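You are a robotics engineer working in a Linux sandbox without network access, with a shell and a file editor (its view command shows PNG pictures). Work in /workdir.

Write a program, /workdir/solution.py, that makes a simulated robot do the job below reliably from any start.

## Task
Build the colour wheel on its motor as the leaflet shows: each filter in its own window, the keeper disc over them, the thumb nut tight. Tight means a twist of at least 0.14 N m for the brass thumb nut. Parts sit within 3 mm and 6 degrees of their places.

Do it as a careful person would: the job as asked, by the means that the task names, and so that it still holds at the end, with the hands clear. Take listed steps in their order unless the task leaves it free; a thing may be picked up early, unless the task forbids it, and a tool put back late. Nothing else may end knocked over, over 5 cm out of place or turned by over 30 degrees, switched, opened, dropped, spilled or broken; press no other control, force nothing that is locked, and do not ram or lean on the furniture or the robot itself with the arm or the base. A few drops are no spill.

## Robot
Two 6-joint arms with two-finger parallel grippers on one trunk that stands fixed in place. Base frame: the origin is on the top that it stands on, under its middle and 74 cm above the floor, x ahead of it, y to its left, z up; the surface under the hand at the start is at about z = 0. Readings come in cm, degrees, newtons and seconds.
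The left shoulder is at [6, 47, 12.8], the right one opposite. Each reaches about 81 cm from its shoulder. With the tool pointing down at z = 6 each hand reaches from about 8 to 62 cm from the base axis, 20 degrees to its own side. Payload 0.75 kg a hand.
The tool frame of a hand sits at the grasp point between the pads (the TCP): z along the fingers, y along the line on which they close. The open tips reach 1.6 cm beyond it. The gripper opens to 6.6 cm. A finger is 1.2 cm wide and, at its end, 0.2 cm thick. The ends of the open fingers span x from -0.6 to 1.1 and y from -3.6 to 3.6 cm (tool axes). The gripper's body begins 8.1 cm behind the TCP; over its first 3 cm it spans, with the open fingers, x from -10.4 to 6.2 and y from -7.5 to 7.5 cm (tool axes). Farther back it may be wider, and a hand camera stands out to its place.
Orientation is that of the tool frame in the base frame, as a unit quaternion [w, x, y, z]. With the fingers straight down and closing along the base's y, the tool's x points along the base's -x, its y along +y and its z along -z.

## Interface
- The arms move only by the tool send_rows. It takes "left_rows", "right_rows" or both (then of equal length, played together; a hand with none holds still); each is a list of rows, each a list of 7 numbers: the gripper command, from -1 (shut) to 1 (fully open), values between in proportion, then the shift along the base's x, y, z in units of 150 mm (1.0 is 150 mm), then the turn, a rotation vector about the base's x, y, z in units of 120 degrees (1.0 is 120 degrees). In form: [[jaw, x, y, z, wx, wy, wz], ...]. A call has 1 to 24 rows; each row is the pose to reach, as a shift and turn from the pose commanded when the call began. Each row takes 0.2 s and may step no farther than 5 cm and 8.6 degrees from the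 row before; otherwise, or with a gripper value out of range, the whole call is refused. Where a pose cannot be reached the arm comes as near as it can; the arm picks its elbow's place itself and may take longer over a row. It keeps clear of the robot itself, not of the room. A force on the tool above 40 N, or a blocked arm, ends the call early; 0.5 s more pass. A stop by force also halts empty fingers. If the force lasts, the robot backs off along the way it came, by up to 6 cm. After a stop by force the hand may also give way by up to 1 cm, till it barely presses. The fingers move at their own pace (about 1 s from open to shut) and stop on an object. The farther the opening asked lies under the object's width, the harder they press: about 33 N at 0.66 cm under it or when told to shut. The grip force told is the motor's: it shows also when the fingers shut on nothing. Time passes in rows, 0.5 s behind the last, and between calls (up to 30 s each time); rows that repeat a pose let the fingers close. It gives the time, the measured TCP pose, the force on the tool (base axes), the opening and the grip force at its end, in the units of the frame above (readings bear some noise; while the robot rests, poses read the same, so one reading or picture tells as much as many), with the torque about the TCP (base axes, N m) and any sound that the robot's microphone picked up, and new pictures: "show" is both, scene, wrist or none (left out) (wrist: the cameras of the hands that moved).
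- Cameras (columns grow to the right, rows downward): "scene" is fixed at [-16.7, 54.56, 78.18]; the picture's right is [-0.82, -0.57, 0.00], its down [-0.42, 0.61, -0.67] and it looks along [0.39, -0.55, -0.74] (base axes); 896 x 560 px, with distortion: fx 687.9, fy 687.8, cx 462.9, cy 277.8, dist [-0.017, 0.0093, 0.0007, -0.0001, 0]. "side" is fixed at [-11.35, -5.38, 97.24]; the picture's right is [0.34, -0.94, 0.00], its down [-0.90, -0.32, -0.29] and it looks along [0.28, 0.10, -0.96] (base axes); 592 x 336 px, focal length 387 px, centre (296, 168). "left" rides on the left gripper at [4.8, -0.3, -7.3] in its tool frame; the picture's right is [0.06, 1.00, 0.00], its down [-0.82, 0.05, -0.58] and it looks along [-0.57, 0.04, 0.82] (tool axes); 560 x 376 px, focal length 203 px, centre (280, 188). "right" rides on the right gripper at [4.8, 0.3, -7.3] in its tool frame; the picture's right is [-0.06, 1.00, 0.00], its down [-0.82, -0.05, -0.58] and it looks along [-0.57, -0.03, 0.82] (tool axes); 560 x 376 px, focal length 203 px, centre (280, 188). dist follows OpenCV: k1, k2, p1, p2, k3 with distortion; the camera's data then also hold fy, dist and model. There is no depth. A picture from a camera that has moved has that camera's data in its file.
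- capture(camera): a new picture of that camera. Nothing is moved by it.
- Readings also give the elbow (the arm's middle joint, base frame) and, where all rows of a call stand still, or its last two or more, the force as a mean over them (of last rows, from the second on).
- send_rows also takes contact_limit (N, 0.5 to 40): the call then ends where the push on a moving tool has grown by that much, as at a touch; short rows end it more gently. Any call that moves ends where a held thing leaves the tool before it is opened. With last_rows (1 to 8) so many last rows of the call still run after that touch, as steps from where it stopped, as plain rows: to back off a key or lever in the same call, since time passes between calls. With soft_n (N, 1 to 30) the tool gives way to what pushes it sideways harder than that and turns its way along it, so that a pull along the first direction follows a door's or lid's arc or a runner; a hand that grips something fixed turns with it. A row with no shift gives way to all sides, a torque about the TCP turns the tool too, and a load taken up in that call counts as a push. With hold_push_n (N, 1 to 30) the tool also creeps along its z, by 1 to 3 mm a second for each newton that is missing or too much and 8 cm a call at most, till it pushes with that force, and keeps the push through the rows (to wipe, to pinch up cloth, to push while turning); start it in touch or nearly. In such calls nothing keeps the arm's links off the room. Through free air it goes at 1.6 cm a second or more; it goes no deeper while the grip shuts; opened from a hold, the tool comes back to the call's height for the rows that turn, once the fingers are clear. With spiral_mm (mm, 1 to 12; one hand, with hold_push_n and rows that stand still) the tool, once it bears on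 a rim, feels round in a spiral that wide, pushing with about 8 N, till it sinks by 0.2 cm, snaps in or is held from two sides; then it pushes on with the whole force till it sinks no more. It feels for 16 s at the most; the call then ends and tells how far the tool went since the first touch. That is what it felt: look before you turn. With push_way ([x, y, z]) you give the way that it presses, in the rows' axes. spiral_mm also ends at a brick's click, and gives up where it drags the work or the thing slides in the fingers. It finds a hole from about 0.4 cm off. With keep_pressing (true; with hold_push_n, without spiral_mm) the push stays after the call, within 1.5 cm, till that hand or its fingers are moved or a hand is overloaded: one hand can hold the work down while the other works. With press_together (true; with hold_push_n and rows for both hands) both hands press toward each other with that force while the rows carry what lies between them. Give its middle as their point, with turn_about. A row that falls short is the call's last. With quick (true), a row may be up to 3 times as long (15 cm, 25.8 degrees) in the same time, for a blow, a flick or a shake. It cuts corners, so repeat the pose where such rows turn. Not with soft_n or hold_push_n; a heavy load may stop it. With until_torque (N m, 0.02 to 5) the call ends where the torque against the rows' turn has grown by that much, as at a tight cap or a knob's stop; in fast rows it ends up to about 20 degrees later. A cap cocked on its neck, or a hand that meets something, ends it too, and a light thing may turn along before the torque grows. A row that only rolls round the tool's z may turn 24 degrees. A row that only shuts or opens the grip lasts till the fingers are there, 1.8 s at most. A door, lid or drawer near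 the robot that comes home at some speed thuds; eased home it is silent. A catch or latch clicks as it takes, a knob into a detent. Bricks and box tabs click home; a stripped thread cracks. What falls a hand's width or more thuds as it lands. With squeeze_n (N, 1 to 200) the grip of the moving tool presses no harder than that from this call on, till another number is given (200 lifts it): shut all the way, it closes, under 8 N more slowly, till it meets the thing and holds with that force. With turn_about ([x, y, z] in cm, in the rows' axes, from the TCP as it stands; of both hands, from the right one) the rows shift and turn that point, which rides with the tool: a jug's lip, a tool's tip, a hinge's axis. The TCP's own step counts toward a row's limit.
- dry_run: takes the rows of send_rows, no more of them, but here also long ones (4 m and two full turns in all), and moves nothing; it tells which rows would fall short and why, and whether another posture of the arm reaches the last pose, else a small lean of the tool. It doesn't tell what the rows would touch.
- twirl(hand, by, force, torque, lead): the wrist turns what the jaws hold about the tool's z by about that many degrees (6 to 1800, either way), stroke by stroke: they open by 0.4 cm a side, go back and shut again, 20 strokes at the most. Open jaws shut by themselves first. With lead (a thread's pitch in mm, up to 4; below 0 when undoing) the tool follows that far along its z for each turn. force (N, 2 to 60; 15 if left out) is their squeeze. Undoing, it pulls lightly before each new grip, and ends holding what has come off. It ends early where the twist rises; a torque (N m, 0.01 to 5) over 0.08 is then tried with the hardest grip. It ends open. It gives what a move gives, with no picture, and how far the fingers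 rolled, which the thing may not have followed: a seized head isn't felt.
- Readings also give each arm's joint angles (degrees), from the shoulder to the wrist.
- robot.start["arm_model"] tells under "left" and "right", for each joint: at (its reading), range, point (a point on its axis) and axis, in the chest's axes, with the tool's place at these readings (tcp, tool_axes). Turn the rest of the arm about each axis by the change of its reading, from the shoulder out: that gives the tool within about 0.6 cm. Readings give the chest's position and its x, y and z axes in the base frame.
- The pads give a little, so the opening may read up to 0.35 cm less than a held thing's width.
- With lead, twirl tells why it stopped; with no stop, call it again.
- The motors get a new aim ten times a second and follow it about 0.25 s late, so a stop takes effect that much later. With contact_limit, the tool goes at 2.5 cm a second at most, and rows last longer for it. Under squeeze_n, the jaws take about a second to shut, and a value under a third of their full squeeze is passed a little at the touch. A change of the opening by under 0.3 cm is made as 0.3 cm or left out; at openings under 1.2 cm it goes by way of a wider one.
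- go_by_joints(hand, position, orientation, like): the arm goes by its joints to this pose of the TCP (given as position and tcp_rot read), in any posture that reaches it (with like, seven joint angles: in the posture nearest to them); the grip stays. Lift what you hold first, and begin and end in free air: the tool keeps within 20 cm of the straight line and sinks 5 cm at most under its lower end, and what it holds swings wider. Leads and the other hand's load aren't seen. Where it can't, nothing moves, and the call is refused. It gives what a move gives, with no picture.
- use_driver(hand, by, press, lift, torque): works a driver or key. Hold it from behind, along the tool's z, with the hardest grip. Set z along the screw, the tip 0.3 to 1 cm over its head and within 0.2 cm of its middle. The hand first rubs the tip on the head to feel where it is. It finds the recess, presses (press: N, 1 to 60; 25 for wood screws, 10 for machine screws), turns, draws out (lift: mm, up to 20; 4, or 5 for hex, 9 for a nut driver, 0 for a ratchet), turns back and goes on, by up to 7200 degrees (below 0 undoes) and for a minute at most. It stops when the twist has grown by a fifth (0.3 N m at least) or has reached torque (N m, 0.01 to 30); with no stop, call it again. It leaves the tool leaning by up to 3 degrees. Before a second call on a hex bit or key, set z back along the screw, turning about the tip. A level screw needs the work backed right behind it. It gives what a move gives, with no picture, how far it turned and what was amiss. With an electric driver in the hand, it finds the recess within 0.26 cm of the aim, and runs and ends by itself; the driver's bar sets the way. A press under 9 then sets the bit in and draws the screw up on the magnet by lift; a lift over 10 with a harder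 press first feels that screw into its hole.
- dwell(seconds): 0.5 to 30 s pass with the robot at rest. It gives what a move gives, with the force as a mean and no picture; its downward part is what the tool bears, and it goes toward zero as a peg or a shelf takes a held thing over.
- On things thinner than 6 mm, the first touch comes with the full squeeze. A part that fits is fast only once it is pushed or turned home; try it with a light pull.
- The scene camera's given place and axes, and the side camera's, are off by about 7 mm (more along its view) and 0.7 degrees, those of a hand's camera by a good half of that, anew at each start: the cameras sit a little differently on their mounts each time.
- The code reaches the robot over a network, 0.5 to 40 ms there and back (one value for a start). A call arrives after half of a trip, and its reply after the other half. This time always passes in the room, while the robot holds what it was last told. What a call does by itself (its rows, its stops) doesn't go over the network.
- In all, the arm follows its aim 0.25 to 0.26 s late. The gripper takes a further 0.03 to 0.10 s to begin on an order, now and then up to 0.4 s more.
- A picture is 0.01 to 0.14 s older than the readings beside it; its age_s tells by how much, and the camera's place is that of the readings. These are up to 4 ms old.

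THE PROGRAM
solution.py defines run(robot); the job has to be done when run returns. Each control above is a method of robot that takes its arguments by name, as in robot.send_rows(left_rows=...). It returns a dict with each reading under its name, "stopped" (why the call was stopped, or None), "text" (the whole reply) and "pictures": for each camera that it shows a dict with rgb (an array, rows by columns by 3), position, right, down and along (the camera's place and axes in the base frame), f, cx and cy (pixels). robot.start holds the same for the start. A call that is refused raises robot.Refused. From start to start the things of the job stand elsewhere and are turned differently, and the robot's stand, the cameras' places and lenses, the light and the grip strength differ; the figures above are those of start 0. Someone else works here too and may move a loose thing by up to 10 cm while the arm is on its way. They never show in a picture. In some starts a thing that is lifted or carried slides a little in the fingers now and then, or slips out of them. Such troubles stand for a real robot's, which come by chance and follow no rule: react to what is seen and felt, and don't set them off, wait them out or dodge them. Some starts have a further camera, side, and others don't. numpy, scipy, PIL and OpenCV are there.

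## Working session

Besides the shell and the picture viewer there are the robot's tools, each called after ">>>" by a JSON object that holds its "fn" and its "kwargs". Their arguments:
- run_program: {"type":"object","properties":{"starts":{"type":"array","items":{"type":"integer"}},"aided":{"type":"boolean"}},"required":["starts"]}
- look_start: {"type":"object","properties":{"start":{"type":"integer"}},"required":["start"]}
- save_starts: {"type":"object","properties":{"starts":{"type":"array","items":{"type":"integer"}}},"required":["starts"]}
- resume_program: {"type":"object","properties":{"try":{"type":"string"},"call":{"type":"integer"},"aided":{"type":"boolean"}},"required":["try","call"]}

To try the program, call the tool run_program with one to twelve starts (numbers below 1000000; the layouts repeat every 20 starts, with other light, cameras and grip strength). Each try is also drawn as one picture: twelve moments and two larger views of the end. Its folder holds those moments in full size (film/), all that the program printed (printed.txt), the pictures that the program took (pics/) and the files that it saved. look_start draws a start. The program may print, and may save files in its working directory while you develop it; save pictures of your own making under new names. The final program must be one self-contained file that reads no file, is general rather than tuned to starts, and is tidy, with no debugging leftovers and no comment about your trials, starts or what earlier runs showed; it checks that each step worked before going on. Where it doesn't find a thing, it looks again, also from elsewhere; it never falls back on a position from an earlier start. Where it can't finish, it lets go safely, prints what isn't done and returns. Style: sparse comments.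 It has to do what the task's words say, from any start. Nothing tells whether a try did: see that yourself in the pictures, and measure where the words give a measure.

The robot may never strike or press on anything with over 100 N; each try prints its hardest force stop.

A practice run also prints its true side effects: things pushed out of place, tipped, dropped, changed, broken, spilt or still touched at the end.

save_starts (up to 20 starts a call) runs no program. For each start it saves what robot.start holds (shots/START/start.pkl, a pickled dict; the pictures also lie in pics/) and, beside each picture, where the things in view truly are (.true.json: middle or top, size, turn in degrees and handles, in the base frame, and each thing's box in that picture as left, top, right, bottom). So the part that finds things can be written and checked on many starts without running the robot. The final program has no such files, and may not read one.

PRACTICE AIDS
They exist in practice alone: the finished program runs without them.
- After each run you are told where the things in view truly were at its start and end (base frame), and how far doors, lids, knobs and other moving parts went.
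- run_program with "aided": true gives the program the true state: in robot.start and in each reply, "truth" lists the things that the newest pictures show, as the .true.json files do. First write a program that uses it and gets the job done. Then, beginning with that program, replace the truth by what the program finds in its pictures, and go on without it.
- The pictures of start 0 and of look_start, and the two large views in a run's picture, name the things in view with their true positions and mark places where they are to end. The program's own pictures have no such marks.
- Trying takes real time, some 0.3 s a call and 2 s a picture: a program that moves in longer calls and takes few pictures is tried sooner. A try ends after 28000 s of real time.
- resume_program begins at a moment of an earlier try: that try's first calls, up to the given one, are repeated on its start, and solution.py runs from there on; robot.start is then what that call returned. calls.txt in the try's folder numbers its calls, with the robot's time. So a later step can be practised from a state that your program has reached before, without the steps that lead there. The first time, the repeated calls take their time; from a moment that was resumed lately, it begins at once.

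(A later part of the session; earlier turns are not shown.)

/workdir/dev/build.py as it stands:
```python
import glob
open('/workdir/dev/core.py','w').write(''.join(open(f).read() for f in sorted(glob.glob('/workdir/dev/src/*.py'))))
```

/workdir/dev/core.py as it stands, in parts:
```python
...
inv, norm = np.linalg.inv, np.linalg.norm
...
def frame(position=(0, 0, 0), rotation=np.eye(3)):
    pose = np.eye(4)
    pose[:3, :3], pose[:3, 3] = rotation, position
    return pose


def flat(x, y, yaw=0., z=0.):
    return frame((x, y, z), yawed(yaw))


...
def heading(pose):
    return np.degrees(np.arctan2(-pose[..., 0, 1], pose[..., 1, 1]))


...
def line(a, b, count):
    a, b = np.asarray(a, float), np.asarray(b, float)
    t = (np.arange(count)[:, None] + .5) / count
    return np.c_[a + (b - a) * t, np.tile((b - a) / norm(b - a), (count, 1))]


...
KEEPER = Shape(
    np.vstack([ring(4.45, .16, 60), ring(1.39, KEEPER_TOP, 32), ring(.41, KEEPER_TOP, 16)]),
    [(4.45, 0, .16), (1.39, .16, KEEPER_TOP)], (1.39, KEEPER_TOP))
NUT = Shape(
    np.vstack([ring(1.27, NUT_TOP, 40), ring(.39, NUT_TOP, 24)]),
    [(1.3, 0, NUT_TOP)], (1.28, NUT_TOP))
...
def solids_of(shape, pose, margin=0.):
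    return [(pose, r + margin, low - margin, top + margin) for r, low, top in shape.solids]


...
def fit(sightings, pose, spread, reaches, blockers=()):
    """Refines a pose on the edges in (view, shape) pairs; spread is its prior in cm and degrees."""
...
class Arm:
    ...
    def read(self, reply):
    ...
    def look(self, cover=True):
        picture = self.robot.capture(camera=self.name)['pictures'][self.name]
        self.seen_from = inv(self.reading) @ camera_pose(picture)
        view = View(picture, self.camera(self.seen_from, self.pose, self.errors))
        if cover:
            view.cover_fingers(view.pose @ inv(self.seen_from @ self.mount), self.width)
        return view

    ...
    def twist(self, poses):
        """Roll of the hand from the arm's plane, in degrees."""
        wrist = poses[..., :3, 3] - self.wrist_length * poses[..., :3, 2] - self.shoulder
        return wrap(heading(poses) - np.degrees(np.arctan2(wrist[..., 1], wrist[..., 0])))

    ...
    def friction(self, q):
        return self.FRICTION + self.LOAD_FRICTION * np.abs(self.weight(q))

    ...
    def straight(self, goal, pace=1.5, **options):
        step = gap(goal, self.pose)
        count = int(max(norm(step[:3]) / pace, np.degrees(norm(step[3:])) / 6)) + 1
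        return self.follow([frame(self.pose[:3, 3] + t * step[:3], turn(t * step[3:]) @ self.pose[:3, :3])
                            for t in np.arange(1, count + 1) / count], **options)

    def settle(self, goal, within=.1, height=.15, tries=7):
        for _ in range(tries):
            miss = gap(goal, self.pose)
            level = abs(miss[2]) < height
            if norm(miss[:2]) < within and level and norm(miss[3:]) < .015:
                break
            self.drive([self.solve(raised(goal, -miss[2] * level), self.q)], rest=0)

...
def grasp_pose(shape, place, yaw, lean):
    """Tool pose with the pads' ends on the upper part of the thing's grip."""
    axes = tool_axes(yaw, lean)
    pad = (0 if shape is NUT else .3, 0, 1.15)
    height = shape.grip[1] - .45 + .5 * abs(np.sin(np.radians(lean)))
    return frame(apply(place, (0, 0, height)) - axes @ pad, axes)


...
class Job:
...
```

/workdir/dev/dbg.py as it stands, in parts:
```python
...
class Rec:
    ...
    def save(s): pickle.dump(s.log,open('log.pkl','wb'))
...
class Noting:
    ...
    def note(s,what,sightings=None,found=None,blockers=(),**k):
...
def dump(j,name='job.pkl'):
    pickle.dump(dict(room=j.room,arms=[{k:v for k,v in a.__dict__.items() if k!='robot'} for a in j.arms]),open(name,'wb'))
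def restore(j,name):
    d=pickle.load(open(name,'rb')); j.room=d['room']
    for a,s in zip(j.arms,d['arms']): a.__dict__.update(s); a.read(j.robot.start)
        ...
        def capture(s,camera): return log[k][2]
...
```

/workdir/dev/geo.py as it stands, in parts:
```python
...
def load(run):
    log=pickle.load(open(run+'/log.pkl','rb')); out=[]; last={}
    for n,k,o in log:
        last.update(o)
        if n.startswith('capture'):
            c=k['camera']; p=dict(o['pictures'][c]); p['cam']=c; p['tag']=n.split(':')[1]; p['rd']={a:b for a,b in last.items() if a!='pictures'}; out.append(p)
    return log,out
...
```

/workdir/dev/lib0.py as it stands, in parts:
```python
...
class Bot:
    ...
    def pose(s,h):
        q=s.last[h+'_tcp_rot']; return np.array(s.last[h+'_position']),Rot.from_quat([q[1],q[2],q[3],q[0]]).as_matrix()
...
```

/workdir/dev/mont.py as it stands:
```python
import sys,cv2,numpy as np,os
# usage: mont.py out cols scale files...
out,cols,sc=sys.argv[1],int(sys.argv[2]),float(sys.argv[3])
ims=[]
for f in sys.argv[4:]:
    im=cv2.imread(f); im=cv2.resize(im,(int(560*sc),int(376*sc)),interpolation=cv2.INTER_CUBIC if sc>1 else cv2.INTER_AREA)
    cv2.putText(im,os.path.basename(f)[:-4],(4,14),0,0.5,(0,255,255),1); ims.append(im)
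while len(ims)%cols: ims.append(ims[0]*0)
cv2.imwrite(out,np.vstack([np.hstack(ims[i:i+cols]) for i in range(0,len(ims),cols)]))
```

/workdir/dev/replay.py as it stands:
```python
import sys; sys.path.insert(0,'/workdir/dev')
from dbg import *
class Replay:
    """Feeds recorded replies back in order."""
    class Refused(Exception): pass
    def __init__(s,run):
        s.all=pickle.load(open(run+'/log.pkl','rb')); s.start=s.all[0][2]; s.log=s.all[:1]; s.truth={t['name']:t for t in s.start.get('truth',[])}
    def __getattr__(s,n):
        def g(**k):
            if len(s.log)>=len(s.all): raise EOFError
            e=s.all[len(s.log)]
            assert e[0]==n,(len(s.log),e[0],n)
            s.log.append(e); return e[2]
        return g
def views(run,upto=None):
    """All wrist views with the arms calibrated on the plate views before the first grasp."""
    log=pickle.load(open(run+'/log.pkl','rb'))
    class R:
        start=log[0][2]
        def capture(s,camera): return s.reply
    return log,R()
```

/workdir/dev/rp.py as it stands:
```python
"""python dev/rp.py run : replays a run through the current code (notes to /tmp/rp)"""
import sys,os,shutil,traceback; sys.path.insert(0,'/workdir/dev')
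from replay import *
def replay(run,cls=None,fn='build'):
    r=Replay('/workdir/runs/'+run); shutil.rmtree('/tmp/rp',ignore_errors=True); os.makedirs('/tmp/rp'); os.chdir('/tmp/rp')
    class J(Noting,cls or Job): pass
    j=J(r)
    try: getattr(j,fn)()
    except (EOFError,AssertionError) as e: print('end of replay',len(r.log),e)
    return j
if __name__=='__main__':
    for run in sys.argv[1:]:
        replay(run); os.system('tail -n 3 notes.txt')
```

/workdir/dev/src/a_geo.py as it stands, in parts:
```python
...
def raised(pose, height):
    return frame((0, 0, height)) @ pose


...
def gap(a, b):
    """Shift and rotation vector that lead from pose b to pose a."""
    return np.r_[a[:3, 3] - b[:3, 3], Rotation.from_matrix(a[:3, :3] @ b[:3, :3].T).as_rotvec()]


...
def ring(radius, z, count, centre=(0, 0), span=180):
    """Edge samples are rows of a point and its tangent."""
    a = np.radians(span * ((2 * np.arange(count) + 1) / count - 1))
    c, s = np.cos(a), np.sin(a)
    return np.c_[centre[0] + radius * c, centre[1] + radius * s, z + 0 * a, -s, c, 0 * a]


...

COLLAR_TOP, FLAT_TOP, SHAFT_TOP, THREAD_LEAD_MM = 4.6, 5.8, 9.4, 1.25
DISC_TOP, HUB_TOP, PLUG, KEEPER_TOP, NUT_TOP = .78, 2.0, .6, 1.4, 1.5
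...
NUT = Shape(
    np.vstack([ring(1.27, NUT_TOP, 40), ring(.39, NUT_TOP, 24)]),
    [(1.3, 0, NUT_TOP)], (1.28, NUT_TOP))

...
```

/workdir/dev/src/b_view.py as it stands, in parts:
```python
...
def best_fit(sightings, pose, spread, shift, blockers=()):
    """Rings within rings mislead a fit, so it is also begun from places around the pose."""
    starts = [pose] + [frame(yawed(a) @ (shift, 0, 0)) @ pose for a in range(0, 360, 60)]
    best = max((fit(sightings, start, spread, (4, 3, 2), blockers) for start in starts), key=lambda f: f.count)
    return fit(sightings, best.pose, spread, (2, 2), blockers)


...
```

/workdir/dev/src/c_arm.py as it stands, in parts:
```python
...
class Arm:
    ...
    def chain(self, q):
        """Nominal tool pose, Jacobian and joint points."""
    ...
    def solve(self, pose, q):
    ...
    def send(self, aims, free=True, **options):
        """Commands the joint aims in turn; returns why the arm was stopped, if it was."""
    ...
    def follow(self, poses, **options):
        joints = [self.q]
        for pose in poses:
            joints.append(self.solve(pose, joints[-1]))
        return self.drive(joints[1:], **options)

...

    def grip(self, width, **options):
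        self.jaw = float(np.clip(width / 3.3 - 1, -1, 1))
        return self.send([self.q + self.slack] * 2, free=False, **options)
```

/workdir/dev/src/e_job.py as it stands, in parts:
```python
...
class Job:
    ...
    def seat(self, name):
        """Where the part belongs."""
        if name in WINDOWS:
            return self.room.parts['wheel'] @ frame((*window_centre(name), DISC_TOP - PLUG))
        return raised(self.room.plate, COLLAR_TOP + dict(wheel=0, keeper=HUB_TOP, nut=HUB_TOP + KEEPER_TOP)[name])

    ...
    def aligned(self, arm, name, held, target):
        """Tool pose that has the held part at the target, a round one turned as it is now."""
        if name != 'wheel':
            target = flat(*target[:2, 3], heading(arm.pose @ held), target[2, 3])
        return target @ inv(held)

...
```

View /workdir/dev/a.png

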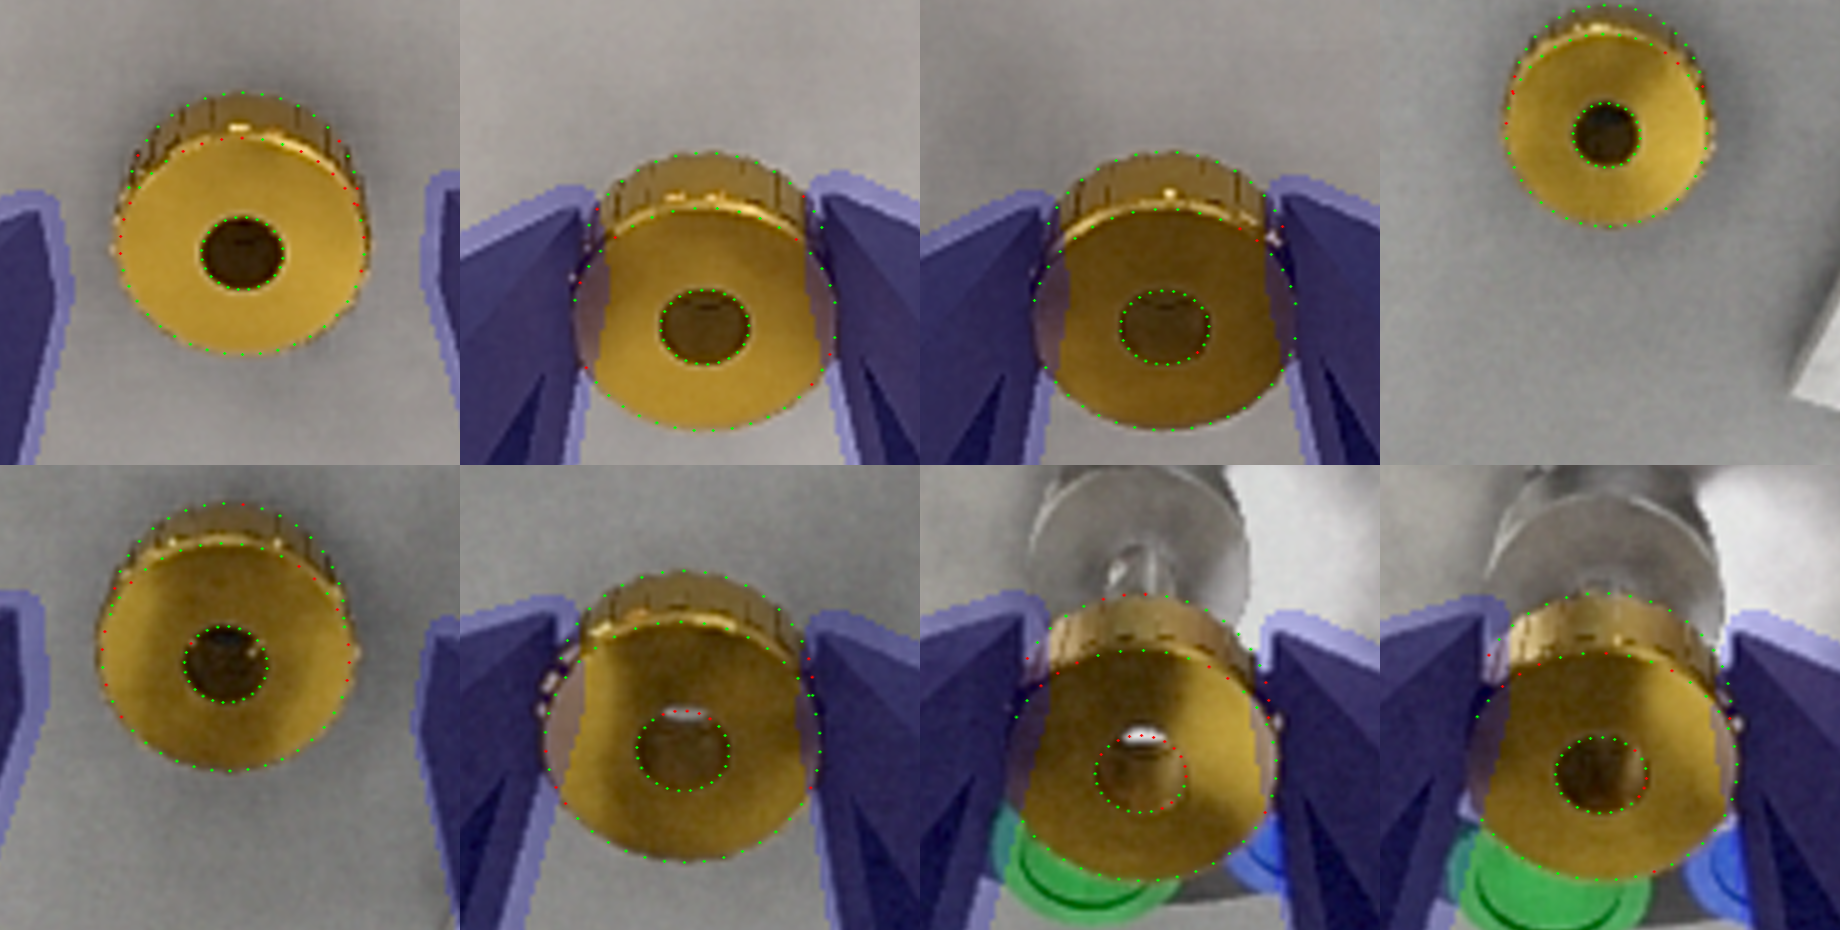

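```bash
cd /workdir; python - <<'E'
s=open('dev/src/a_geo.py').read()
s=s.replace('''    np.vstack([ring(1.27, NUT_TOP, 40), ring(.39, NUT_TOP, 24)]),
    [(1.3, 0, NUT_TOP)], (1.28, NUT_TOP))''','''    np.vstack([ring(1.27, NUT_TOP, 40), ring(.43, NUT_TOP, 24), ring(1.3, .33, 40)]),
    [(1.27, .33, NUT_TOP), (1., 0, .33)], (1.27, NUT_TOP))''')
open('dev/src/a_geo.py','w').write(s)
E
python dev/build.py; cp solution.py dev/wrap_full.py; tail -n 3 runs/015_start6/calls.txt | cut -c1-200
cat > solution.py <<'E'
import sys,traceback
sys.path.insert(0,'/workdir/dev')
from dbg import *
class J(Noting,Job): pass
def run(robot):
    r=Rec(robot); j=resumed(J,r,'015_start6',319); a=j.arms[0]
    def show(o,w):
        a.read(o); c=r.capture(camera='left'); t=r.truth['brass thumb nut']
        print(w,gap(a.pose,j.seat('nut'))[:3],'tw %.0f'%a.twist(a.pose),'w',a.width,t['centre'],t['yaw'],t.get('tilt'),o['time_s']); print('   ',[l for l in o['text'].split('\n') if not l.startswith(('left_','right_','chest','time'))][:4])
    try:
        a.straight(raised(a.pose,.3),.3); show(r.log[-1][2],'up')
        o=r.send_rows(left_rows=[[-1,0,0,0,0,0,0]]*6,hold_push_n=6,spiral_mm=3); show(o,'spiral')
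        for i in range(2):
            o=r.twirl(hand='left',by=360,force=20,torque=.25,lead=1.25); show(o,'twirl')
    except Exception: print(traceback.format_exc()[-900:])
    finally: r.save()
E
cat >> dev/dbg.py <<'E'
def resumed(J,r,run,k,job='job.pkl'):
    log=pickle.load(open(f'/workdir/runs/{run}/log.pkl','rb')); r.start=log[0][2]; j=J(r)
    r.start={a:b for e in log[:k+1] for a,b in e[2].items()}; restore(j,f'/workdir/runs/{run}/{job}')
    r.truth.update({t['name']:t for e in log[:k+1] for t in e[2].get('truth',[])})
    return j
E
```

```text
317 455.3 s send_rows
318 456.6 s send_rows
319 456.6 s capture
```

>>> {"fn": "resume_program", "kwargs": {"try": "015_start6", "call": 319, "aided": true}}

```text
start 6: the program ran to its end; ended at 498 s after 8 calls; force stops 0; side effects: none; picture: runs/016_start6/film.png
truly, at the start (base frame, cm): filter wheel middle [26.8, 27.8, 1.0], turned -98.0 degrees; red filter middle [31.8, -15.8, 0.9], turned -162.0 degrees; green filter middle [52.3, -28.5, 0.9], turned -153.0 degrees; blue filter middle [44.4, -16.2, 0.9], turned -9.0 degrees; yellow filter middle [21.9, -7.3, 0.9], turned 33.0 degrees; purple filter middle [15.5, -25.6, 0.9], turned 121.0 degrees; orange filter middle [49.3, 8.8, 0.9], turned 154.0 degrees; teal filter middle [28.3, -8.1, 0.9], turned 34.0 degrees; pink filter middle [25.9, -23.7, 0.9], turned -100.0 degrees; keeper disc middle [47.2, -7.3, 0.7], turned -7.0 degrees; brass thumb nut middle [7.3, -13.3, 0.8], turned 103.0 degrees; motor plate middle [31.0, 5.0, 4.7], turned -90.0 degrees; colour wheel leaflet middle [65.9, 5.3, 13.3], turned -88.0 degrees
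truly, at the end (base frame, cm): filter wheel middle [31.0, 5.0, 5.6], turned -91.0 degrees; red filter middle [26.7, 1.5, 5.6], turned -107.0 degrees; green filter middle [30.0, -0.5, 5.6], turned -105.0 degrees; blue filter middle [33.7, 0.1, 5.6], turned 48.0 degrees; yellow filter middle [36.2, 3.0, 5.6], turned -4.0 degrees; purple filter middle [36.2, 6.8, 5.6], turned 65.0 degrees; orange filter middle [33.9, 9.8, 5.6], turned 180.0 degrees; teal filter middle [30.1, 10.5, 5.6], turned 84.0 degrees; pink filter middle [26.8, 8.6, 5.6], turned -76.0 degrees; keeper disc middle [31.0, 5.0, 7.3], turned 12.0 degrees; brass thumb nut middle [27.3, 5.7, 7.5], turned 154.0 degrees; motor plate middle [31.0, 5.0, 4.7], turned -90.0 degrees; colour wheel leaflet middle [65.9, 5.3, 13.3], turned -88.0 degrees
up [0.11 0.25 4.08] tw -36 w 2.3 [31.0, 4.9, 10.5] 110.0 3 457.8
    ["left joints allow a turn about the tool's z of: [130.0, -210.0]"]
spiral [ 0.28 -0.04  3.74] tw -37 w 2.3 [31.3, 4.6, 10.2] 109.0 1 475.8
    ["left joints allow a turn about the tool's z of: [130.0, -210.0]", 'the left tool went since the first touch: [-0.03, 0.06, -0.06]']
   STOP 5 twirl the grip shut on nothing
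twirl [-0.25  0.25  3.82] tw -170 w 0.0 [27.3, 5.7, 7.5] 154.0 179 496.1
    ['fingers rolled: 110.0', 'strokes: 2', 'stopped: the grip shut on nothing']
   STOP 7 twirl the jaws are shut, and hold nothing
twirl [-0.24  0.25  3.8 ] tw -170 w 0.0 [27.3, 5.7, 7.5] 154.0 179 498.2
    ['fingers rolled: 0.0', 'strokes: 0', 'stopped: the jaws are shut, and hold nothing']
```

```bash
cd /workdir; cat > solution.py <<'E'
import sys,traceback
sys.path.insert(0,'/workdir/dev')
from dbg import *
class J(Noting,Job): pass
def run(robot):
    r=Rec(robot); j=resumed(J,r,'015_start6',319); a=j.arms[0]; seat=j.seat('nut'); K=j.seat('keeper')
    held=inv(a.pose)@flat(31,6.7,heading(a.pose),9.45)
    def see(w):
        nonlocal held
        v=a.look(); n=best_fit([(v,NUT)],a.pose@held,(.3,.3,.1,1,1,3),.2); held=inv(a.pose)@n.pose
        bl=solids_of(NUT,n.pose,.15); k=fit([(v,KEEPER)],K,(.2,.2,.03,.2,.2,1),(5,3,2,2),bl); j.note(w,[(v,KEEPER)],k,bl); t=r.truth['brass thumb nut']
        print(w,'rel',n.pose[:3,3]-k.pose[:3,3]-(0,0,2.8),'tilt',n.pose[:2,2]*57,'k',k.pose[:3,3]-K[:3,3],k.count,'%.2f'%n.share,t['centre'],t['yaw'],t.get('tilt'),'F',r.log[-2][2]['left_contact_force'])
        return k.pose
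    try:
        for off in ((0,0),(.1,0),(0,.15),(0,0)):
            a.straight(raised(a.pose,.7),.3); k=see('up')
            goal=j.aligned(a,'nut',held,frame(k[:3,3]+(*off,2.8)))
            a.settle(raised(goal,.35),.04,.2); see('set')
            a.straight(raised(goal,-.6),.2,free=False); see('down')
    except Exception: print(traceback.format_exc()[-900:])
    finally: r.save(); dump(j)
E
```

```text
(no output)
```

>>> {"fn": "resume_program", "kwargs": {"try": "015_start6", "call": 319, "aided": true}}

```text
start 6: the program ran to its end; ended at 483 s after 39 calls; force stops 0; side effects: cw nut is still touched; picture: runs/017_start6/film.png
truly, at the start (base frame, cm): filter wheel middle [26.8, 27.8, 1.0], turned -98.0 degrees; red filter middle [31.8, -15.8, 0.9], turned -162.0 degrees; green filter middle [52.3, -28.5, 0.9], turned -153.0 degrees; blue filter middle [44.4, -16.2, 0.9], turned -9.0 degrees; yellow filter middle [21.9, -7.3, 0.9], turned 33.0 degrees; purple filter middle [15.5, -25.6, 0.9], turned 121.0 degrees; orange filter middle [49.3, 8.8, 0.9], turned 154.0 degrees; teal filter middle [28.3, -8.1, 0.9], turned 34.0 degrees; pink filter middle [25.9, -23.7, 0.9], turned -100.0 degrees; keeper disc middle [47.2, -7.3, 0.7], turned -7.0 degrees; brass thumb nut middle [7.3, -13.3, 0.8], turned 103.0 degrees; motor plate middle [31.0, 5.0, 4.7], turned -90.0 degrees; colour wheel leaflet middle [65.9, 5.3, 13.3], turned -88.0 degrees
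truly, at the end (base frame, cm): filter wheel middle [31.0, 5.0, 5.6], turned -91.0 degrees; red filter middle [26.7, 1.5, 5.6], turned -107.0 degrees; green filter middle [30.0, -0.4, 5.6], turned -105.0 degrees; blue filter middle [33.7, 0.2, 5.6], turned 48.0 degrees; yellow filter middle [36.2, 3.1, 5.6], turned -4.0 degrees; purple filter middle [36.2, 6.9, 5.6], turned 65.0 degrees; orange filter middle [33.8, 9.8, 5.6], turned 180.0 degrees; teal filter middle [30.1, 10.5, 5.6], turned 84.0 degrees; pink filter middle [26.8, 8.6, 5.6], turned -76.0 degrees; keeper disc middle [31.0, 5.0, 7.3], turned 11.0 degrees; brass thumb nut middle [31.0, 5.0, 9.7], turned 110.0 degrees; motor plate middle [31.0, 5.1, 4.7], turned -90.0 degrees; colour wheel leaflet middle [65.9, 5.3, 13.3], turned -88.0 degrees
up rel [ 0.01 -0.3   0.79] tilt [0.96 2.12] k [-0.02  0.01  0.02] 48 0.91 [31.0, 4.8, 10.9] 110.0 3 F [-1.0, 2.7, -6.2]
set rel [-0.03 -0.04  0.17] tilt [0.1  0.35] k [-0.02  0.03  0.01] 37 0.91 [31.0, 5.1, 10.3] 109.0 1 F [7.6, -11.5, 0.3]
down rel [-0.03 -0.08 -0.72] tilt [ 0.47 -0.33] k [-0.04  0.03  0.04] 38 0.94 [31.0, 5.0, 9.5] 110.0 0 F [0.6, -2.3, 6.0]
up rel [ 0.   -0.11 -0.07] tilt [ 0.6  -0.54] k [-0.03  0.05  0.02] 40 0.90 [31.0, 5.0, 10.1] 110.0 0 F [0.1, -1.6, -5.7]
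set rel [ 0.13 -0.    0.22] tilt [0.07 0.06] k [-0.01  0.04  0.01] 40 0.91 [31.1, 5.1, 10.4] 110.0 0 F [-6.8, 10.6, -1.4]
down rel [ 0.18 -0.14 -0.  ] tilt [-0.37  0.73] k [-0.04  0.05  0.01] 39 0.88 [31.2, 5.0, 10.2] 110.0 1 F [2.7, -2.1, 14.1]
up rel [ 0.16 -0.19  0.64] tilt [-0.07  0.63] k [-0.02  0.07  0.01] 47 0.90 [31.2, 5.0, 10.8] 110.0 1 F [0.4, -0.3, -6.0]
set rel [0.01 0.12 0.35] tilt [-0.24  0.51] k [0.01 0.05 0.01] 39 0.92 [31.0, 5.3, 10.5] 110.0 1 F [7.0, -12.4, 1.0]
down rel [-0.03 -0.07 -0.47] tilt [-0.48  0.61] k [-0.03  0.07  0.03] 34 0.87 [31.0, 5.1, 9.7] 110.0 1 F [1.8, -3.0, 3.0]
up rel [-0.05 -0.07  0.2 ] tilt [0.1  0.38] k [-0.02  0.05  0.01] 38 0.88 [31.0, 5.1, 10.4] 110.0 1 F [-0.1, -2.0, -6.4]
set rel [ 0.02 -0.04  0.36] tilt [-0.36  0.5 ] k [0.   0.08 0.02] 38 0.88 [31.0, 5.1, 10.5] 110.0 1 F [-6.2, 10.1, -3.2]
down rel [-0.01 -0.14 -0.43] tilt [-0.37  0.53] k [-0.02  0.05  0.03] 33 0.84 [31.0, 5.0, 9.7] 110.0 1 F [0.5, -1.0, 3.4]
```

```bash
cd /workdir; python - <<'E'
s=open('solution.py').read()
a=s.index("        for off in"); b=s.index("    except Exception")
s=s[:a]+'''        a.straight(raised(a.pose,.7),.3); k=see('up')
        goal=j.aligned(a,'nut',held,frame(k[:3,3]+(0,0,2.8)))
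        a.settle(raised(goal,.35),.04,.2)
        a.straight(raised(goal,-1.),.2,free=False); see('down')
        a.straight(raised(goal,-1.7),.2,free=False); see('down')
        for i in range(4):
            o=r.twirl(hand='left',by=360,force=20,torque=.25,lead=1.25); a.read(o)
            print('tw %.0f'%a.twist(a.pose),'w',a.width,'T',a.torque,o['time_s'],gap(a.pose,goal)[:3],[l for l in o['text'].split('\\n') if not l.startswith(('left','right','chest','time'))][:4])
            r.capture(camera='left'); t=r.truth['brass thumb nut']; print(t['centre'],t['yaw'],t.get('tilt'))
            if o['stopped']: break
'''+s[b:]
open('solution.py','w').write(s)
E
```

```text
(no output)
```

>>> {"fn": "resume_program", "kwargs": {"try": "015_start6", "call": 319, "aided": true}}

```text
start 6: the program ran to its end; ended at 518 s after 15 calls; force stops 0; side effects: cw nut is still touched; picture: runs/018_start6/film.png
truly, at the start (base frame, cm): filter wheel middle [26.8, 27.8, 1.0], turned -98.0 degrees; red filter middle [31.8, -15.8, 0.9], turned -162.0 degrees; green filter middle [52.3, -28.5, 0.9], turned -153.0 degrees; blue filter middle [44.4, -16.2, 0.9], turned -9.0 degrees; yellow filter middle [21.9, -7.3, 0.9], turned 33.0 degrees; purple filter middle [15.5, -25.6, 0.9], turned 121.0 degrees; orange filter middle [49.3, 8.8, 0.9], turned 154.0 degrees; teal filter middle [28.3, -8.1, 0.9], turned 34.0 degrees; pink filter middle [25.9, -23.7, 0.9], turned -100.0 degrees; keeper disc middle [47.2, -7.3, 0.7], turned -7.0 degrees; brass thumb nut middle [7.3, -13.3, 0.8], turned 103.0 degrees; motor plate middle [31.0, 5.0, 4.7], turned -90.0 degrees; colour wheel leaflet middle [65.9, 5.3, 13.3], turned -88.0 degrees
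truly, at the end (base frame, cm): filter wheel middle [31.0, 5.0, 5.6], turned -91.0 degrees; red filter middle [26.7, 1.5, 5.6], turned -107.0 degrees; green filter middle [30.0, -0.5, 5.6], turned -105.0 degrees; blue filter middle [33.7, 0.1, 5.6], turned 48.0 degrees; yellow filter middle [36.2, 3.0, 5.6], turned -4.0 degrees; purple filter middle [36.2, 6.8, 5.6], turned 65.0 degrees; orange filter middle [33.8, 9.8, 5.6], turned 180.0 degrees; pink filter middle [26.8, 8.6, 5.6], turned -76.0 degrees; keeper disc middle [31.0, 5.0, 7.3], turned 11.0 degrees; brass thumb nut middle [31.0, 5.0, 9.4], turned 157.0 degrees; motor plate middle [31.0, 5.0, 4.7], turned -90.0 degrees; colour wheel leaflet middle [65.9, 5.3, 13.3], turned -88.0 degrees
up rel [-0.04 -0.22  0.65] tilt [1.05 1.8 ] k [-0.02  0.02  0.02] 45 0.91 [31.0, 4.9, 10.8] 110.0 3 F [0.6, -0.1, -5.5]
down rel [-0.02 -0.08 -0.68] tilt [ 0.27 -0.56] k [-0.03  0.    0.03] 33 0.92 [31.0, 5.0, 9.5] 110.0 0 F [2.7, -4.5, 11.7]
down rel [-0.02 -0.09 -0.7 ] tilt [ 0.2  -0.42] k [-0.05  0.02  0.03] 31 0.95 [31.0, 5.0, 9.5] 110.0 0 F [0.3, -1.6, 18.6]
   STOP 14 twirl the arm has no room for the strokes
tw -153 w 2.48 T [0.07 0.16 0.08] 517.9 [-0.   -0.44 -1.17] ['fingers rolled: 313.0', 'strokes: 6', 'stopped: the arm has no room for the strokes']
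[31.0, 5.0, 9.4] 157.0 0
```

```bash
cd /workdir; python - <<'E'
s=open('dev/src/c_arm.py').read()
s=s.replace('''    def grip(self, width''','''    def screw(self, degrees, pace=7., **options):
        """Rolls the hand clockwise, and lets it sink as the nut does."""
        step = np.linalg.solve(self.chain(self.q)[1], (0, 0, -degrees * THREAD_LEAD / 360, 0, 0, 0))
        step[5] -= self.roll_sense * np.radians(degrees)
        shares = np.linspace(0, 1, int(abs(degrees) / pace) + 2)[1:, None]
        return self.send(self.q + self.slack + shares * step, free=False, **options)

    def grip(self, width''')
open('dev/src/c_arm.py','w').write(s)
s=open('dev/src/a_geo.py').read()
s=s.replace("THREAD_LEAD_MM = 4.6, 5.8, 9.4, 1.25","THREAD_LEAD = 4.6, 5.8, 9.4, .125")
open('dev/src/a_geo.py','w').write(s)
s=open('solution.py').read()
a=s.index("        a.straight(raised(goal,-1.7)"); b=s.index("    except Exception")
s=s[:a]+'''        def st(w,o=None):
            print(w,o or '','tw %.0f'%a.twist(a.pose),'w',a.width,'T',a.torque,'F',r.log[-1][2]['left_contact_force'],'g',r.log[-1][2]['left_grasp_force'],gap(a.pose,seat)[:3])
        out=heading(a.pose)-a.twist(a.pose)
        for i in range(9):
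            o=a.screw(a.twist(a.pose)+145,until_torque=.1); st('screw',o)
            if o: break
            a.grip(3.9); a.screw(-.01) 
            nut=a.pose@held; a.follow([grasp_pose(NUT,frame(nut[:3,3]),out+t,0) for t in np.linspace(a.twist(a.pose),145,40)])
            held=inv(a.pose)@frame(nut[:3,3]); see('open'); nut=frame((a.pose@held)[:3,3])
            a.settle(grasp_pose(NUT,nut,out+145,0),.08); a.grip(0,squeeze_n=15); held=inv(a.pose)@nut
        see('end'); dump(j,'stop.pkl'); print(len(r.log)-1)
        for i in range(8):
            o=a.screw(3); st('more',o)
        see('end')
'''+s[b:]
open('solution.py','w').write(s)
E
python dev/build.py
```

```text
(no output)
```

>>> {"fn": "resume_program", "kwargs": {"try": "015_start6", "call": 319, "aided": true}}

```text
start 6: the program ran to its end; ended at 499 s after 35 calls; force stops 0; side effects: none; picture: runs/019_start6/film.png
truly, at the start (base frame, cm): filter wheel middle [26.8, 27.8, 1.0], turned -98.0 degrees; red filter middle [31.8, -15.8, 0.9], turned -162.0 degrees; green filter middle [52.3, -28.5, 0.9], turned -153.0 degrees; blue filter middle [44.4, -16.2, 0.9], turned -9.0 degrees; yellow filter middle [21.9, -7.3, 0.9], turned 33.0 degrees; purple filter middle [15.5, -25.6, 0.9], turned 121.0 degrees; orange filter middle [49.3, 8.8, 0.9], turned 154.0 degrees; teal filter middle [28.3, -8.1, 0.9], turned 34.0 degrees; pink filter middle [25.9, -23.7, 0.9], turned -100.0 degrees; keeper disc middle [47.2, -7.3, 0.7], turned -7.0 degrees; brass thumb nut middle [7.3, -13.3, 0.8], turned 103.0 degrees; motor plate middle [31.0, 5.0, 4.7], turned -90.0 degrees; colour wheel leaflet middle [65.9, 5.3, 13.3], turned -88.0 degrees
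truly, at the end (base frame, cm): filter wheel middle [31.0, 5.0, 5.6], turned -91.0 degrees; red filter middle [26.7, 1.5, 5.6], turned -107.0 degrees; green filter middle [30.0, -0.5, 5.6], turned -105.0 degrees; blue filter middle [33.7, 0.1, 5.6], turned 48.0 degrees; yellow filter middle [36.2, 3.0, 5.6], turned -4.0 degrees; purple filter middle [36.2, 6.8, 5.6], turned 65.0 degrees; orange filter middle [33.8, 9.8, 5.6], turned 180.0 degrees; teal filter middle [30.1, 10.5, 5.6], turned 84.0 degrees; pink filter middle [26.8, 8.6, 5.6], turned -76.0 degrees; keeper disc middle [31.0, 5.0, 7.3], turned 11.0 degrees; brass thumb nut middle [28.0, 5.7, 7.5], turned 148.0 degrees; motor plate middle [31.0, 5.0, 4.7], turned -90.0 degrees; colour wheel leaflet middle [65.9, 5.3, 13.3], turned -88.0 degrees
up rel [ 0.01 -0.3   0.76] tilt [0.96 2.07] k [-0.02  0.02  0.02] 51 0.91 [31.0, 4.8, 10.9] 110.0 3 F [-1.0, 2.7, -6.2]
down rel [ 0.13 -0.23  0.01] tilt [-0.3   1.58] k [-0.04  0.01  0.01] 37 0.86 [31.2, 4.9, 10.2] 109.0 2 F [1.9, -3.7, 17.6]
screw  tw -144 w 2.3 T [0.07 0.21 0.1 ] F [-1.0, -2.1, 16.7] g 32.5 [-0.04  0.04  3.76]
open rel [-0.02  0.79 -1.15] tilt [-0.37 -1.24] k [0.06 0.05 0.06] 45 0.29 [28.0, 5.7, 7.5] 148.0 180 F [2.3, -3.5, 0.0]
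   STOP 25 send_rows stopped in row 8 (left hand): the held thing left the tool; the commanded pose is now the measured one
screw stopped in row 8 (left hand): the held thing left the tool; the commanded pose is now the measured one tw 95 w 0.0 T [ 0.21  0.14 -0.04] F [5.1, -7.8, 4.7] g 25.7 [0.78 1.04 2.72]
end rel [ 0.64  0.94 -1.12] tilt [-0.55  0.12] k [0.02 0.02 0.02] 53 0.37 [28.0, 5.7, 7.5] 148.0 180 F [5.1, -7.8, 4.7]
26
more  tw 93 w 0.0 T [-0.09 -0.12  0.02] F [0.5, 0.1, -0.6] g 25.8 [0.78 1.04 2.72]
more  tw 90 w 0.0 T [-0.03 -0.11 -0.01] F [0.4, -0.2, 0.0] g 26.1 [0.78 1.05 2.71]
more  tw 87 w 0.0 T [-0.03 -0.04 -0.04] F [-0.5, -0.1, 0.4] g 25.8 [0.78 1.05 2.72]
more  tw 84 w 0.0 T [-0.05 -0.06 -0.03] F [0.1, 0.0, -0.6] g 26.2 [0.78 1.05 2.71]
more  tw 81 w 0.0 T [-0.07 -0.07 -0.03] F [0.3, 0.0, -0.4] g 25.8 [0.78 1.05 2.71]
more  tw 78 w 0.0 T [-0.19 -0.03  0.04] F [-4.3, 5.6, -1.7] g 25.5 [0.69 1.02 2.72]
more  tw 74 w 0.0 T [-0.17 -0.12  0.  ] F [-3.9, 6.1, -2.2] g 25.8 [0.7  1.04 2.73]
more  tw 71 w 0.0 T [0.1  0.04 0.01] F [-1.5, 2.6, 0.2] g 26.1 [0.68 1.06 2.73]
end rel [ 0.33  0.87 -1.12] tilt [-0.69  0.75] k [ 0.03 -0.01  0.04] 41 0.50 [28.0, 5.7, 7.5] 148.0 180 F [-1.5, 2.6, 0.2]
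```

```bash
cd /workdir; cat > dev/t22.py <<'E'
import sys; sys.path.insert(0,'dev')
from dbg import *
base=pickle.load(open('runs/015_start6/log.pkl','rb'))
for run in ('017_start6','019_start6'):
    log=pickle.load(open(f'runs/{run}/log.pkl','rb'))
    class R:
        def capture(s,camera): return s.reply
    r=R(); r.start=base[0][2]; j=Job(r); r.start={a:b for e in base[:320] for a,b in e[2].items()}; restore(j,'runs/015_start6/job.pkl'); a=j.arms[0]
    held=inv(a.pose)@flat(31,6.7,heading(a.pose),9.45); K=j.seat('keeper'); S=raised(K,2.8); h0=None
    for k,(n,kw,o) in enumerate(log[1:16 if run>'018' else 32],1):
        if n=='capture':
            r.reply=o; v=a.look(); f=best_fit([(v,NUT)],a.pose@held,(.3,.3,.1,1,1,3),.2); held=inv(a.pose)@f.pose
            kk=fit([(v,KEEPER)],K,(.2,.2,.03,.2,.2,1),(5,3,2,2),solids_of(NUT,f.pose,.15)); h0=held if h0 is None else h0
            print('      see: nut',(f.pose-S)[:3,3],'keeper',(kk.pose-K)[:3,3],'held',held[:3,3])
        else:
            q=a.q; a.read(o); print(k,len(kw['left_rows']),'model nut',((a.pose@(held if h0 is None else h0))-S)[:3,3],'dq',np.degrees(a.q-q),'F',o['left_contact_force'])
E
python dev/t22.py | head -n 52
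```

```text
1 4 model nut [ 0.01 -0.14  0.8 ] dq [-0.01 -0.04 -1.41  0.02  1.83  0.18] F [-1.0, 2.7, -6.2]
      see: nut [-0.01 -0.29  0.81] keeper [-0.02  0.01  0.02] held [-0.35 -0.06  2.35]
3 1 model nut [0.07 0.04 0.37] dq [ 0.62  0.51 -0.1  -2.02  0.64  1.  ] F [-5.3, 9.9, -1.9]
4 1 model nut [0.02 0.15 0.32] dq [ 0.11  0.18 -0.21 -0.28  0.54  0.31] F [-6.0, 10.1, -2.4]
5 1 model nut [-0.12  0.02  0.31] dq [ 0.05  0.04 -0.04  0.38 -0.06 -0.19] F [-4.4, 7.2, -2.2]
6 1 model nut [-0.13  0.    0.31] dq [ 0.   -0.01  0.01  0.04 -0.04 -0.  ] F [-1.6, 2.4, -1.7]
7 1 model nut [ 0.09 -0.01  0.31] dq [-0.03  0.02 -0.03 -0.43 -0.27 -0.01] F [2.4, -5.0, -0.3]
8 1 model nut [-0.02 -0.05  0.26] dq [ 0.   -0.06  0.19  0.3  -0.19 -0.02] F [5.5, -10.7, 1.2]
9 1 model nut [-0.04 -0.03  0.2 ] dq [-0.01  0.    0.12  0.05 -0.07 -0.01] F [7.6, -11.5, 0.3]
      see: nut [-0.05 -0.01  0.18] keeper [-0.02  0.03  0.01] held [-0.33 -0.08  2.37]
11 5 model nut [-0.03 -0.09 -0.63] dq [ 0.    0.46  0.87  0.05 -1.31 -0.05] F [0.6, -2.3, 6.0]
      see: nut [-0.07 -0.05 -0.68] keeper [-0.04  0.03  0.04] held [-0.32 -0.11  2.4 ]
13 4 model nut [-0.01 -0.08 -0.03] dq [-0.03 -0.02 -1.13 -0.02  1.41  0.16] F [0.1, -1.6, -5.7]
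      see: nut [-0.03 -0.06 -0.06] keeper [-0.03  0.05  0.02] held [-0.33 -0.09  2.37]
15 1 model nut [0.15 0.   0.38] dq [ 0.   -0.83  0.57 -0.47 -0.6   0.01] F [7.8, -13.9, 0.5]
16 1 model nut [0.08 0.1  0.32] dq [-0.16 -0.16  0.39  0.38 -0.15 -0.21] F [5.5, -10.8, -0.7]
17 1 model nut [0.2  0.19 0.3 ] dq [ 0.01  0.15 -0.2  -0.4   0.27  0.13] F [-6.5, 9.6, -2.7]
18 1 model nut [0.12 0.05 0.28] dq [ 0.04  0.16 -0.21  0.29  0.01  0.12] F [-6.8, 10.6, -1.4]
      see: nut [0.12 0.04 0.23] keeper [-0.01  0.04  0.01] held [-0.35 -0.07  2.4 ]
20 6 model nut [ 0.17 -0.09  0.06] dq [ 0.03 -0.19  0.75  0.03 -1.27  0.08] F [2.7, -2.1, 14.1]
      see: nut [ 0.14 -0.09  0.01] keeper [-0.04  0.05  0.01] held [-0.35 -0.09  2.41]
22 4 model nut [ 0.16 -0.13  0.71] dq [ 0.03 -0.02 -1.24 -0.01  1.45  0.09] F [0.4, -0.3, -6.0]
      see: nut [ 0.14 -0.12  0.65] keeper [-0.02  0.07  0.01] held [-0.34 -0.09  2.41]
24 1 model nut [0.12 0.23 0.5 ] dq [ 0.05 -0.42  1.09 -0.51 -0.44  0.19] F [8.7, -12.7, 1.3]
25 1 model nut [-0.04  0.23  0.51] dq [-0.01 -0.01 -0.01  0.41  0.23  0.03] F [-5.2, 9.5, -3.0]
26 1 model nut [0.05 0.2  0.68] dq [ 0.1   0.26 -0.77 -0.41  0.73 -0.01] F [-5.6, 10.7, -3.0]
27 1 model nut [-0.03  0.05  0.51] dq [ 0.02 -0.    0.35  0.34 -0.65 -0.01] F [2.7, -6.5, 2.9]
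28 1 model nut [-0.02  0.33  0.43] dq [-0.17  0.01  0.13 -0.01  0.43 -0.19] F [3.0, -5.0, -1.4]
29 1 model nut [0.18 0.27 0.37] dq [-0.02  0.02  0.09 -0.33 -0.51  0.11] F [7.1, -10.6, 0.3]
30 1 model nut [0.04 0.18 0.39] dq [ 0.05 -0.03  0.02  0.33 -0.04  0.14] F [7.0, -12.4, 1.0]
      see: nut [0.02 0.17 0.36] keeper [0.01 0.05 0.01] held [-0.36 -0.09  2.38]
1 4 model nut [ 0.   -0.14  0.78] dq [-0.01 -0.05 -1.36  0.02  1.79  0.18] F [-1.0, 2.7, -6.2]
      see: nut [-0.01 -0.28  0.78] keeper [-0.02  0.02  0.02] held [-0.34 -0.06  2.35]
3 1 model nut [-0.    0.08  0.29] dq [ 0.75  0.6  -0.14 -2.17  0.82  1.27] F [-5.6, 10.3, -2.2]
4 1 model nut [-0.15  0.05  0.26] dq [ 0.01  0.14 -0.17  0.34  0.31  0.04] F [-6.9, 10.8, -2.8]
5 1 model nut [-0.04  0.1   0.24] dq [ 0.02  0.04 -0.05 -0.37  0.04 -0.4 ] F [2.1, -4.6, -0.5]
6 1 model nut [-0.03 -0.1   0.17] dq [-0.03 -0.    0.16  0.34 -0.66  0.09] F [8.3, -12.2, 0.4]
7 1 model nut [0.03 0.11 0.03] dq [ 0.01 -0.08  0.41 -0.42 -0.11  0.28] F [7.5, -12.8, 0.8]
8 1 model nut [-0.06  0.05  0.38] dq [-0.03 -0.02 -0.64  0.34  0.8  -0.11] F [-1.0, -0.3, -6.9]
9 1 model nut [ 0.02 -0.11  0.47] dq [ 0.01  0.01 -0.18  0.02 -0.25  0.  ] F [6.2, -11.9, 0.3]
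10 9 model nut [ 0.11 -0.23  0.04] dq [-0.02 -0.24  1.27  0.   -1.93 -0.61] F [1.9, -3.7, 17.6]
      see: nut [ 0.09 -0.23  0.02] keeper [-0.04  0.01  0.01] held [-0.33 -0.08  2.37]
12 16 model nut [-0.29  0.11 -0.01] dq [   0.39   -0.05    0.11   -0.17   -0.3  -108.46] F [-1.0, -2.1, 16.7]
13 2 model nut [-0.1   0.54 -1.12] dq [-0.24  1.04  0.45 -0.42 -0.05 -0.28] F [-0.4, -1.1, 3.6]
14 1 model nut [-0.1   0.55 -1.14] dq [-0.    0.01  0.02 -0.   -0.   -0.  ] F [-1.1, 0.7, 2.7]
15 20 model nut [ 0.04 -0.12 -1.37] dq [  0.45   1.21  -1.54  -0.29   1.74 141.3 ] F [1.9, -3.0, 2.5]
```

```bash
cd /workdir; cat > dev/t23.py <<'E'
import sys; sys.path.insert(0,'/workdir/dev')
from rp import *
D=[]; od=Arm.drive
def drive(s,joints,free=True,rest=1,**k):
    q0,s0=s.q.copy(),s.slack.copy(); o=od(s,joints,free,rest,**k)
    D.append((len(joints),free,q0,s0,np.array(joints[-1]),s.q.copy(),s.slack.copy(),s.friction(s.q),np.array(joints[-2]) if len(joints)>1 else q0)); return o
Arm.drive=drive
for run in ('015_start1','015_start6'):
    try: replay(run)
    except Trouble: pass
pickle.dump(D,open('/workdir/dev/D.pkl','wb'))
E
time python dev/t23.py; cat > dev/t24.py <<'E'
import pickle,numpy as np,cv2
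D=pickle.load(open('dev/D.pkl','rb')); im=np.full((800,1500,3),255,np.uint8)
for j in range(6):
    ox,oy=250+500*(j%3),200+400*(j//3); sc=200
    for t in np.arange(-1,1.01,.2): cv2.line(im,(ox+int(t*sc),oy-190),(ox+int(t*sc),oy+190),(225,)*3); cv2.line(im,(ox-240,oy+int(t*sc)),(ox+240,oy+int(t*sc)),(225,)*3)
    cv2.line(im,(ox-190,oy+190),(ox+190,oy-190),(0,200,0)); cv2.putText(im,str(j),(ox-230,oy-170),0,.8,0)
    big=[]
    for n,free,q0,s0,g,q,s,fr,prev in D:
        if n==1:
            x,y=np.degrees([g[j]-q0[j],q[j]-q0[j]])
            if abs(x)<1.2: cv2.circle(im,(ox+int(x*sc),oy-int(np.clip(y,-.95,.95)*sc)),2,(0,0,255) if s0[j]*x>0 else (255,0,0),-1)
        if abs(g[j]-prev[j])>.003 and abs(g[j]-q0[j])>.015 and free: big.append(np.degrees(q[j]-g[j])*np.sign(g[j]-prev[j]))
    print(j,len(big),'overshoot %.2f sd %.2f'%(np.median(big),np.std(big)),np.percentile(big,[10,90]).round(2))
cv2.imwrite('dev/a.png',im)
E
python dev/t24.py
```

```text
end of replay 294 (294, 'capture', 'send_rows')
0 1 overshoot 0.01 sd 0.00 [0.01 0.01]
1 54 overshoot -0.07 sd 0.25 [-0.44  0.23]
2 71 overshoot -0.03 sd 0.39 [-0.44  0.54]
3 8 overshoot 0.10 sd 0.19 [-0.05  0.34]
4 79 overshoot 0.02 sd 0.35 [-0.3   0.56]
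5 12 overshoot 0.11 sd 0.41 [-0.28  0.59]
real	1m12.295s
user	1m12.504s
sys	0m0.608s
```

View /workdir/dev/a.png

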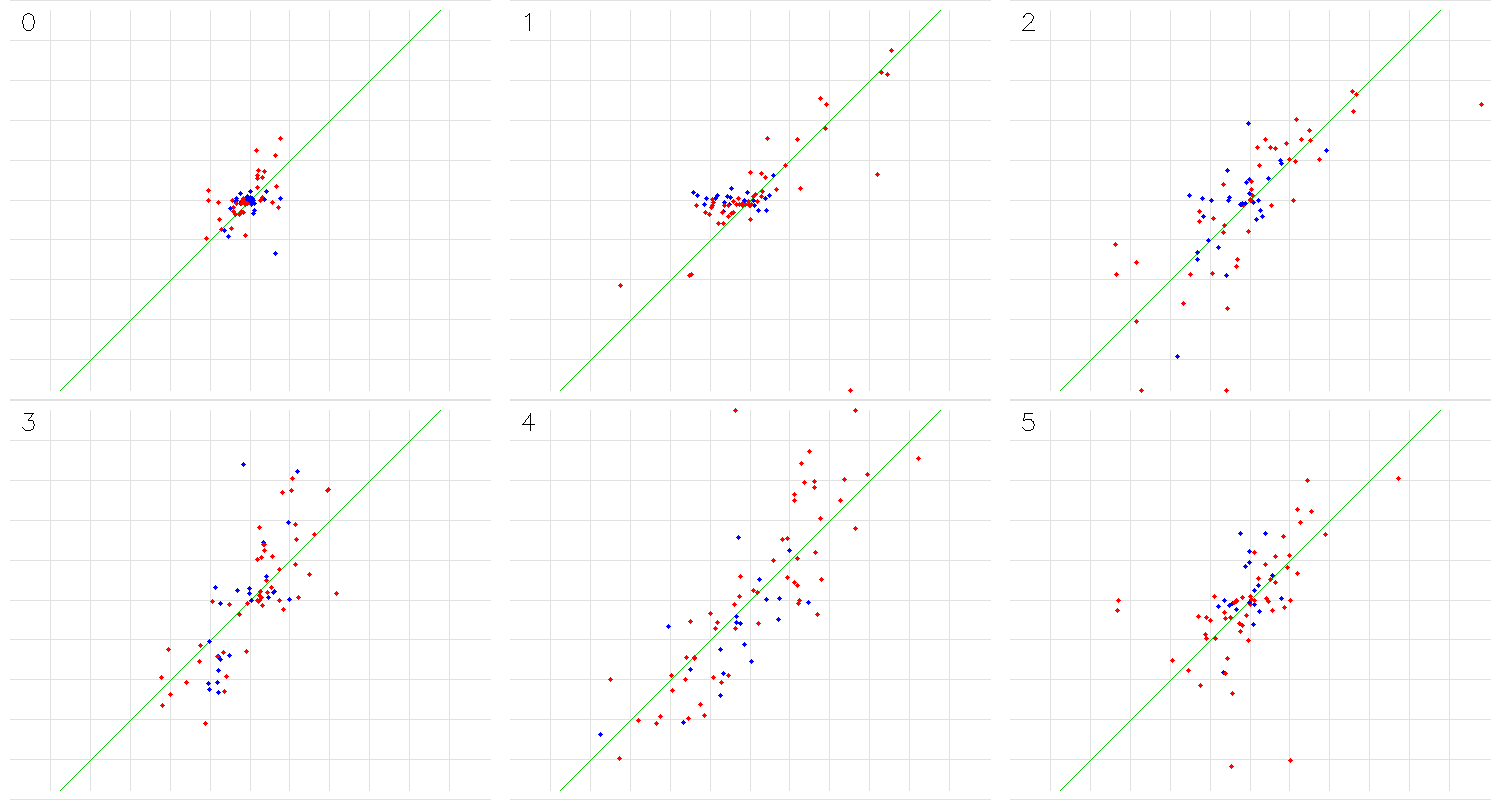

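```bash
cd /workdir/runs/015_start6; python ../../dev/mont.py ../../dev/a.png 3 0.58 f079* f109*wheel* f259*wheel* f279* f282* f316*
```

```text
(no output)
```

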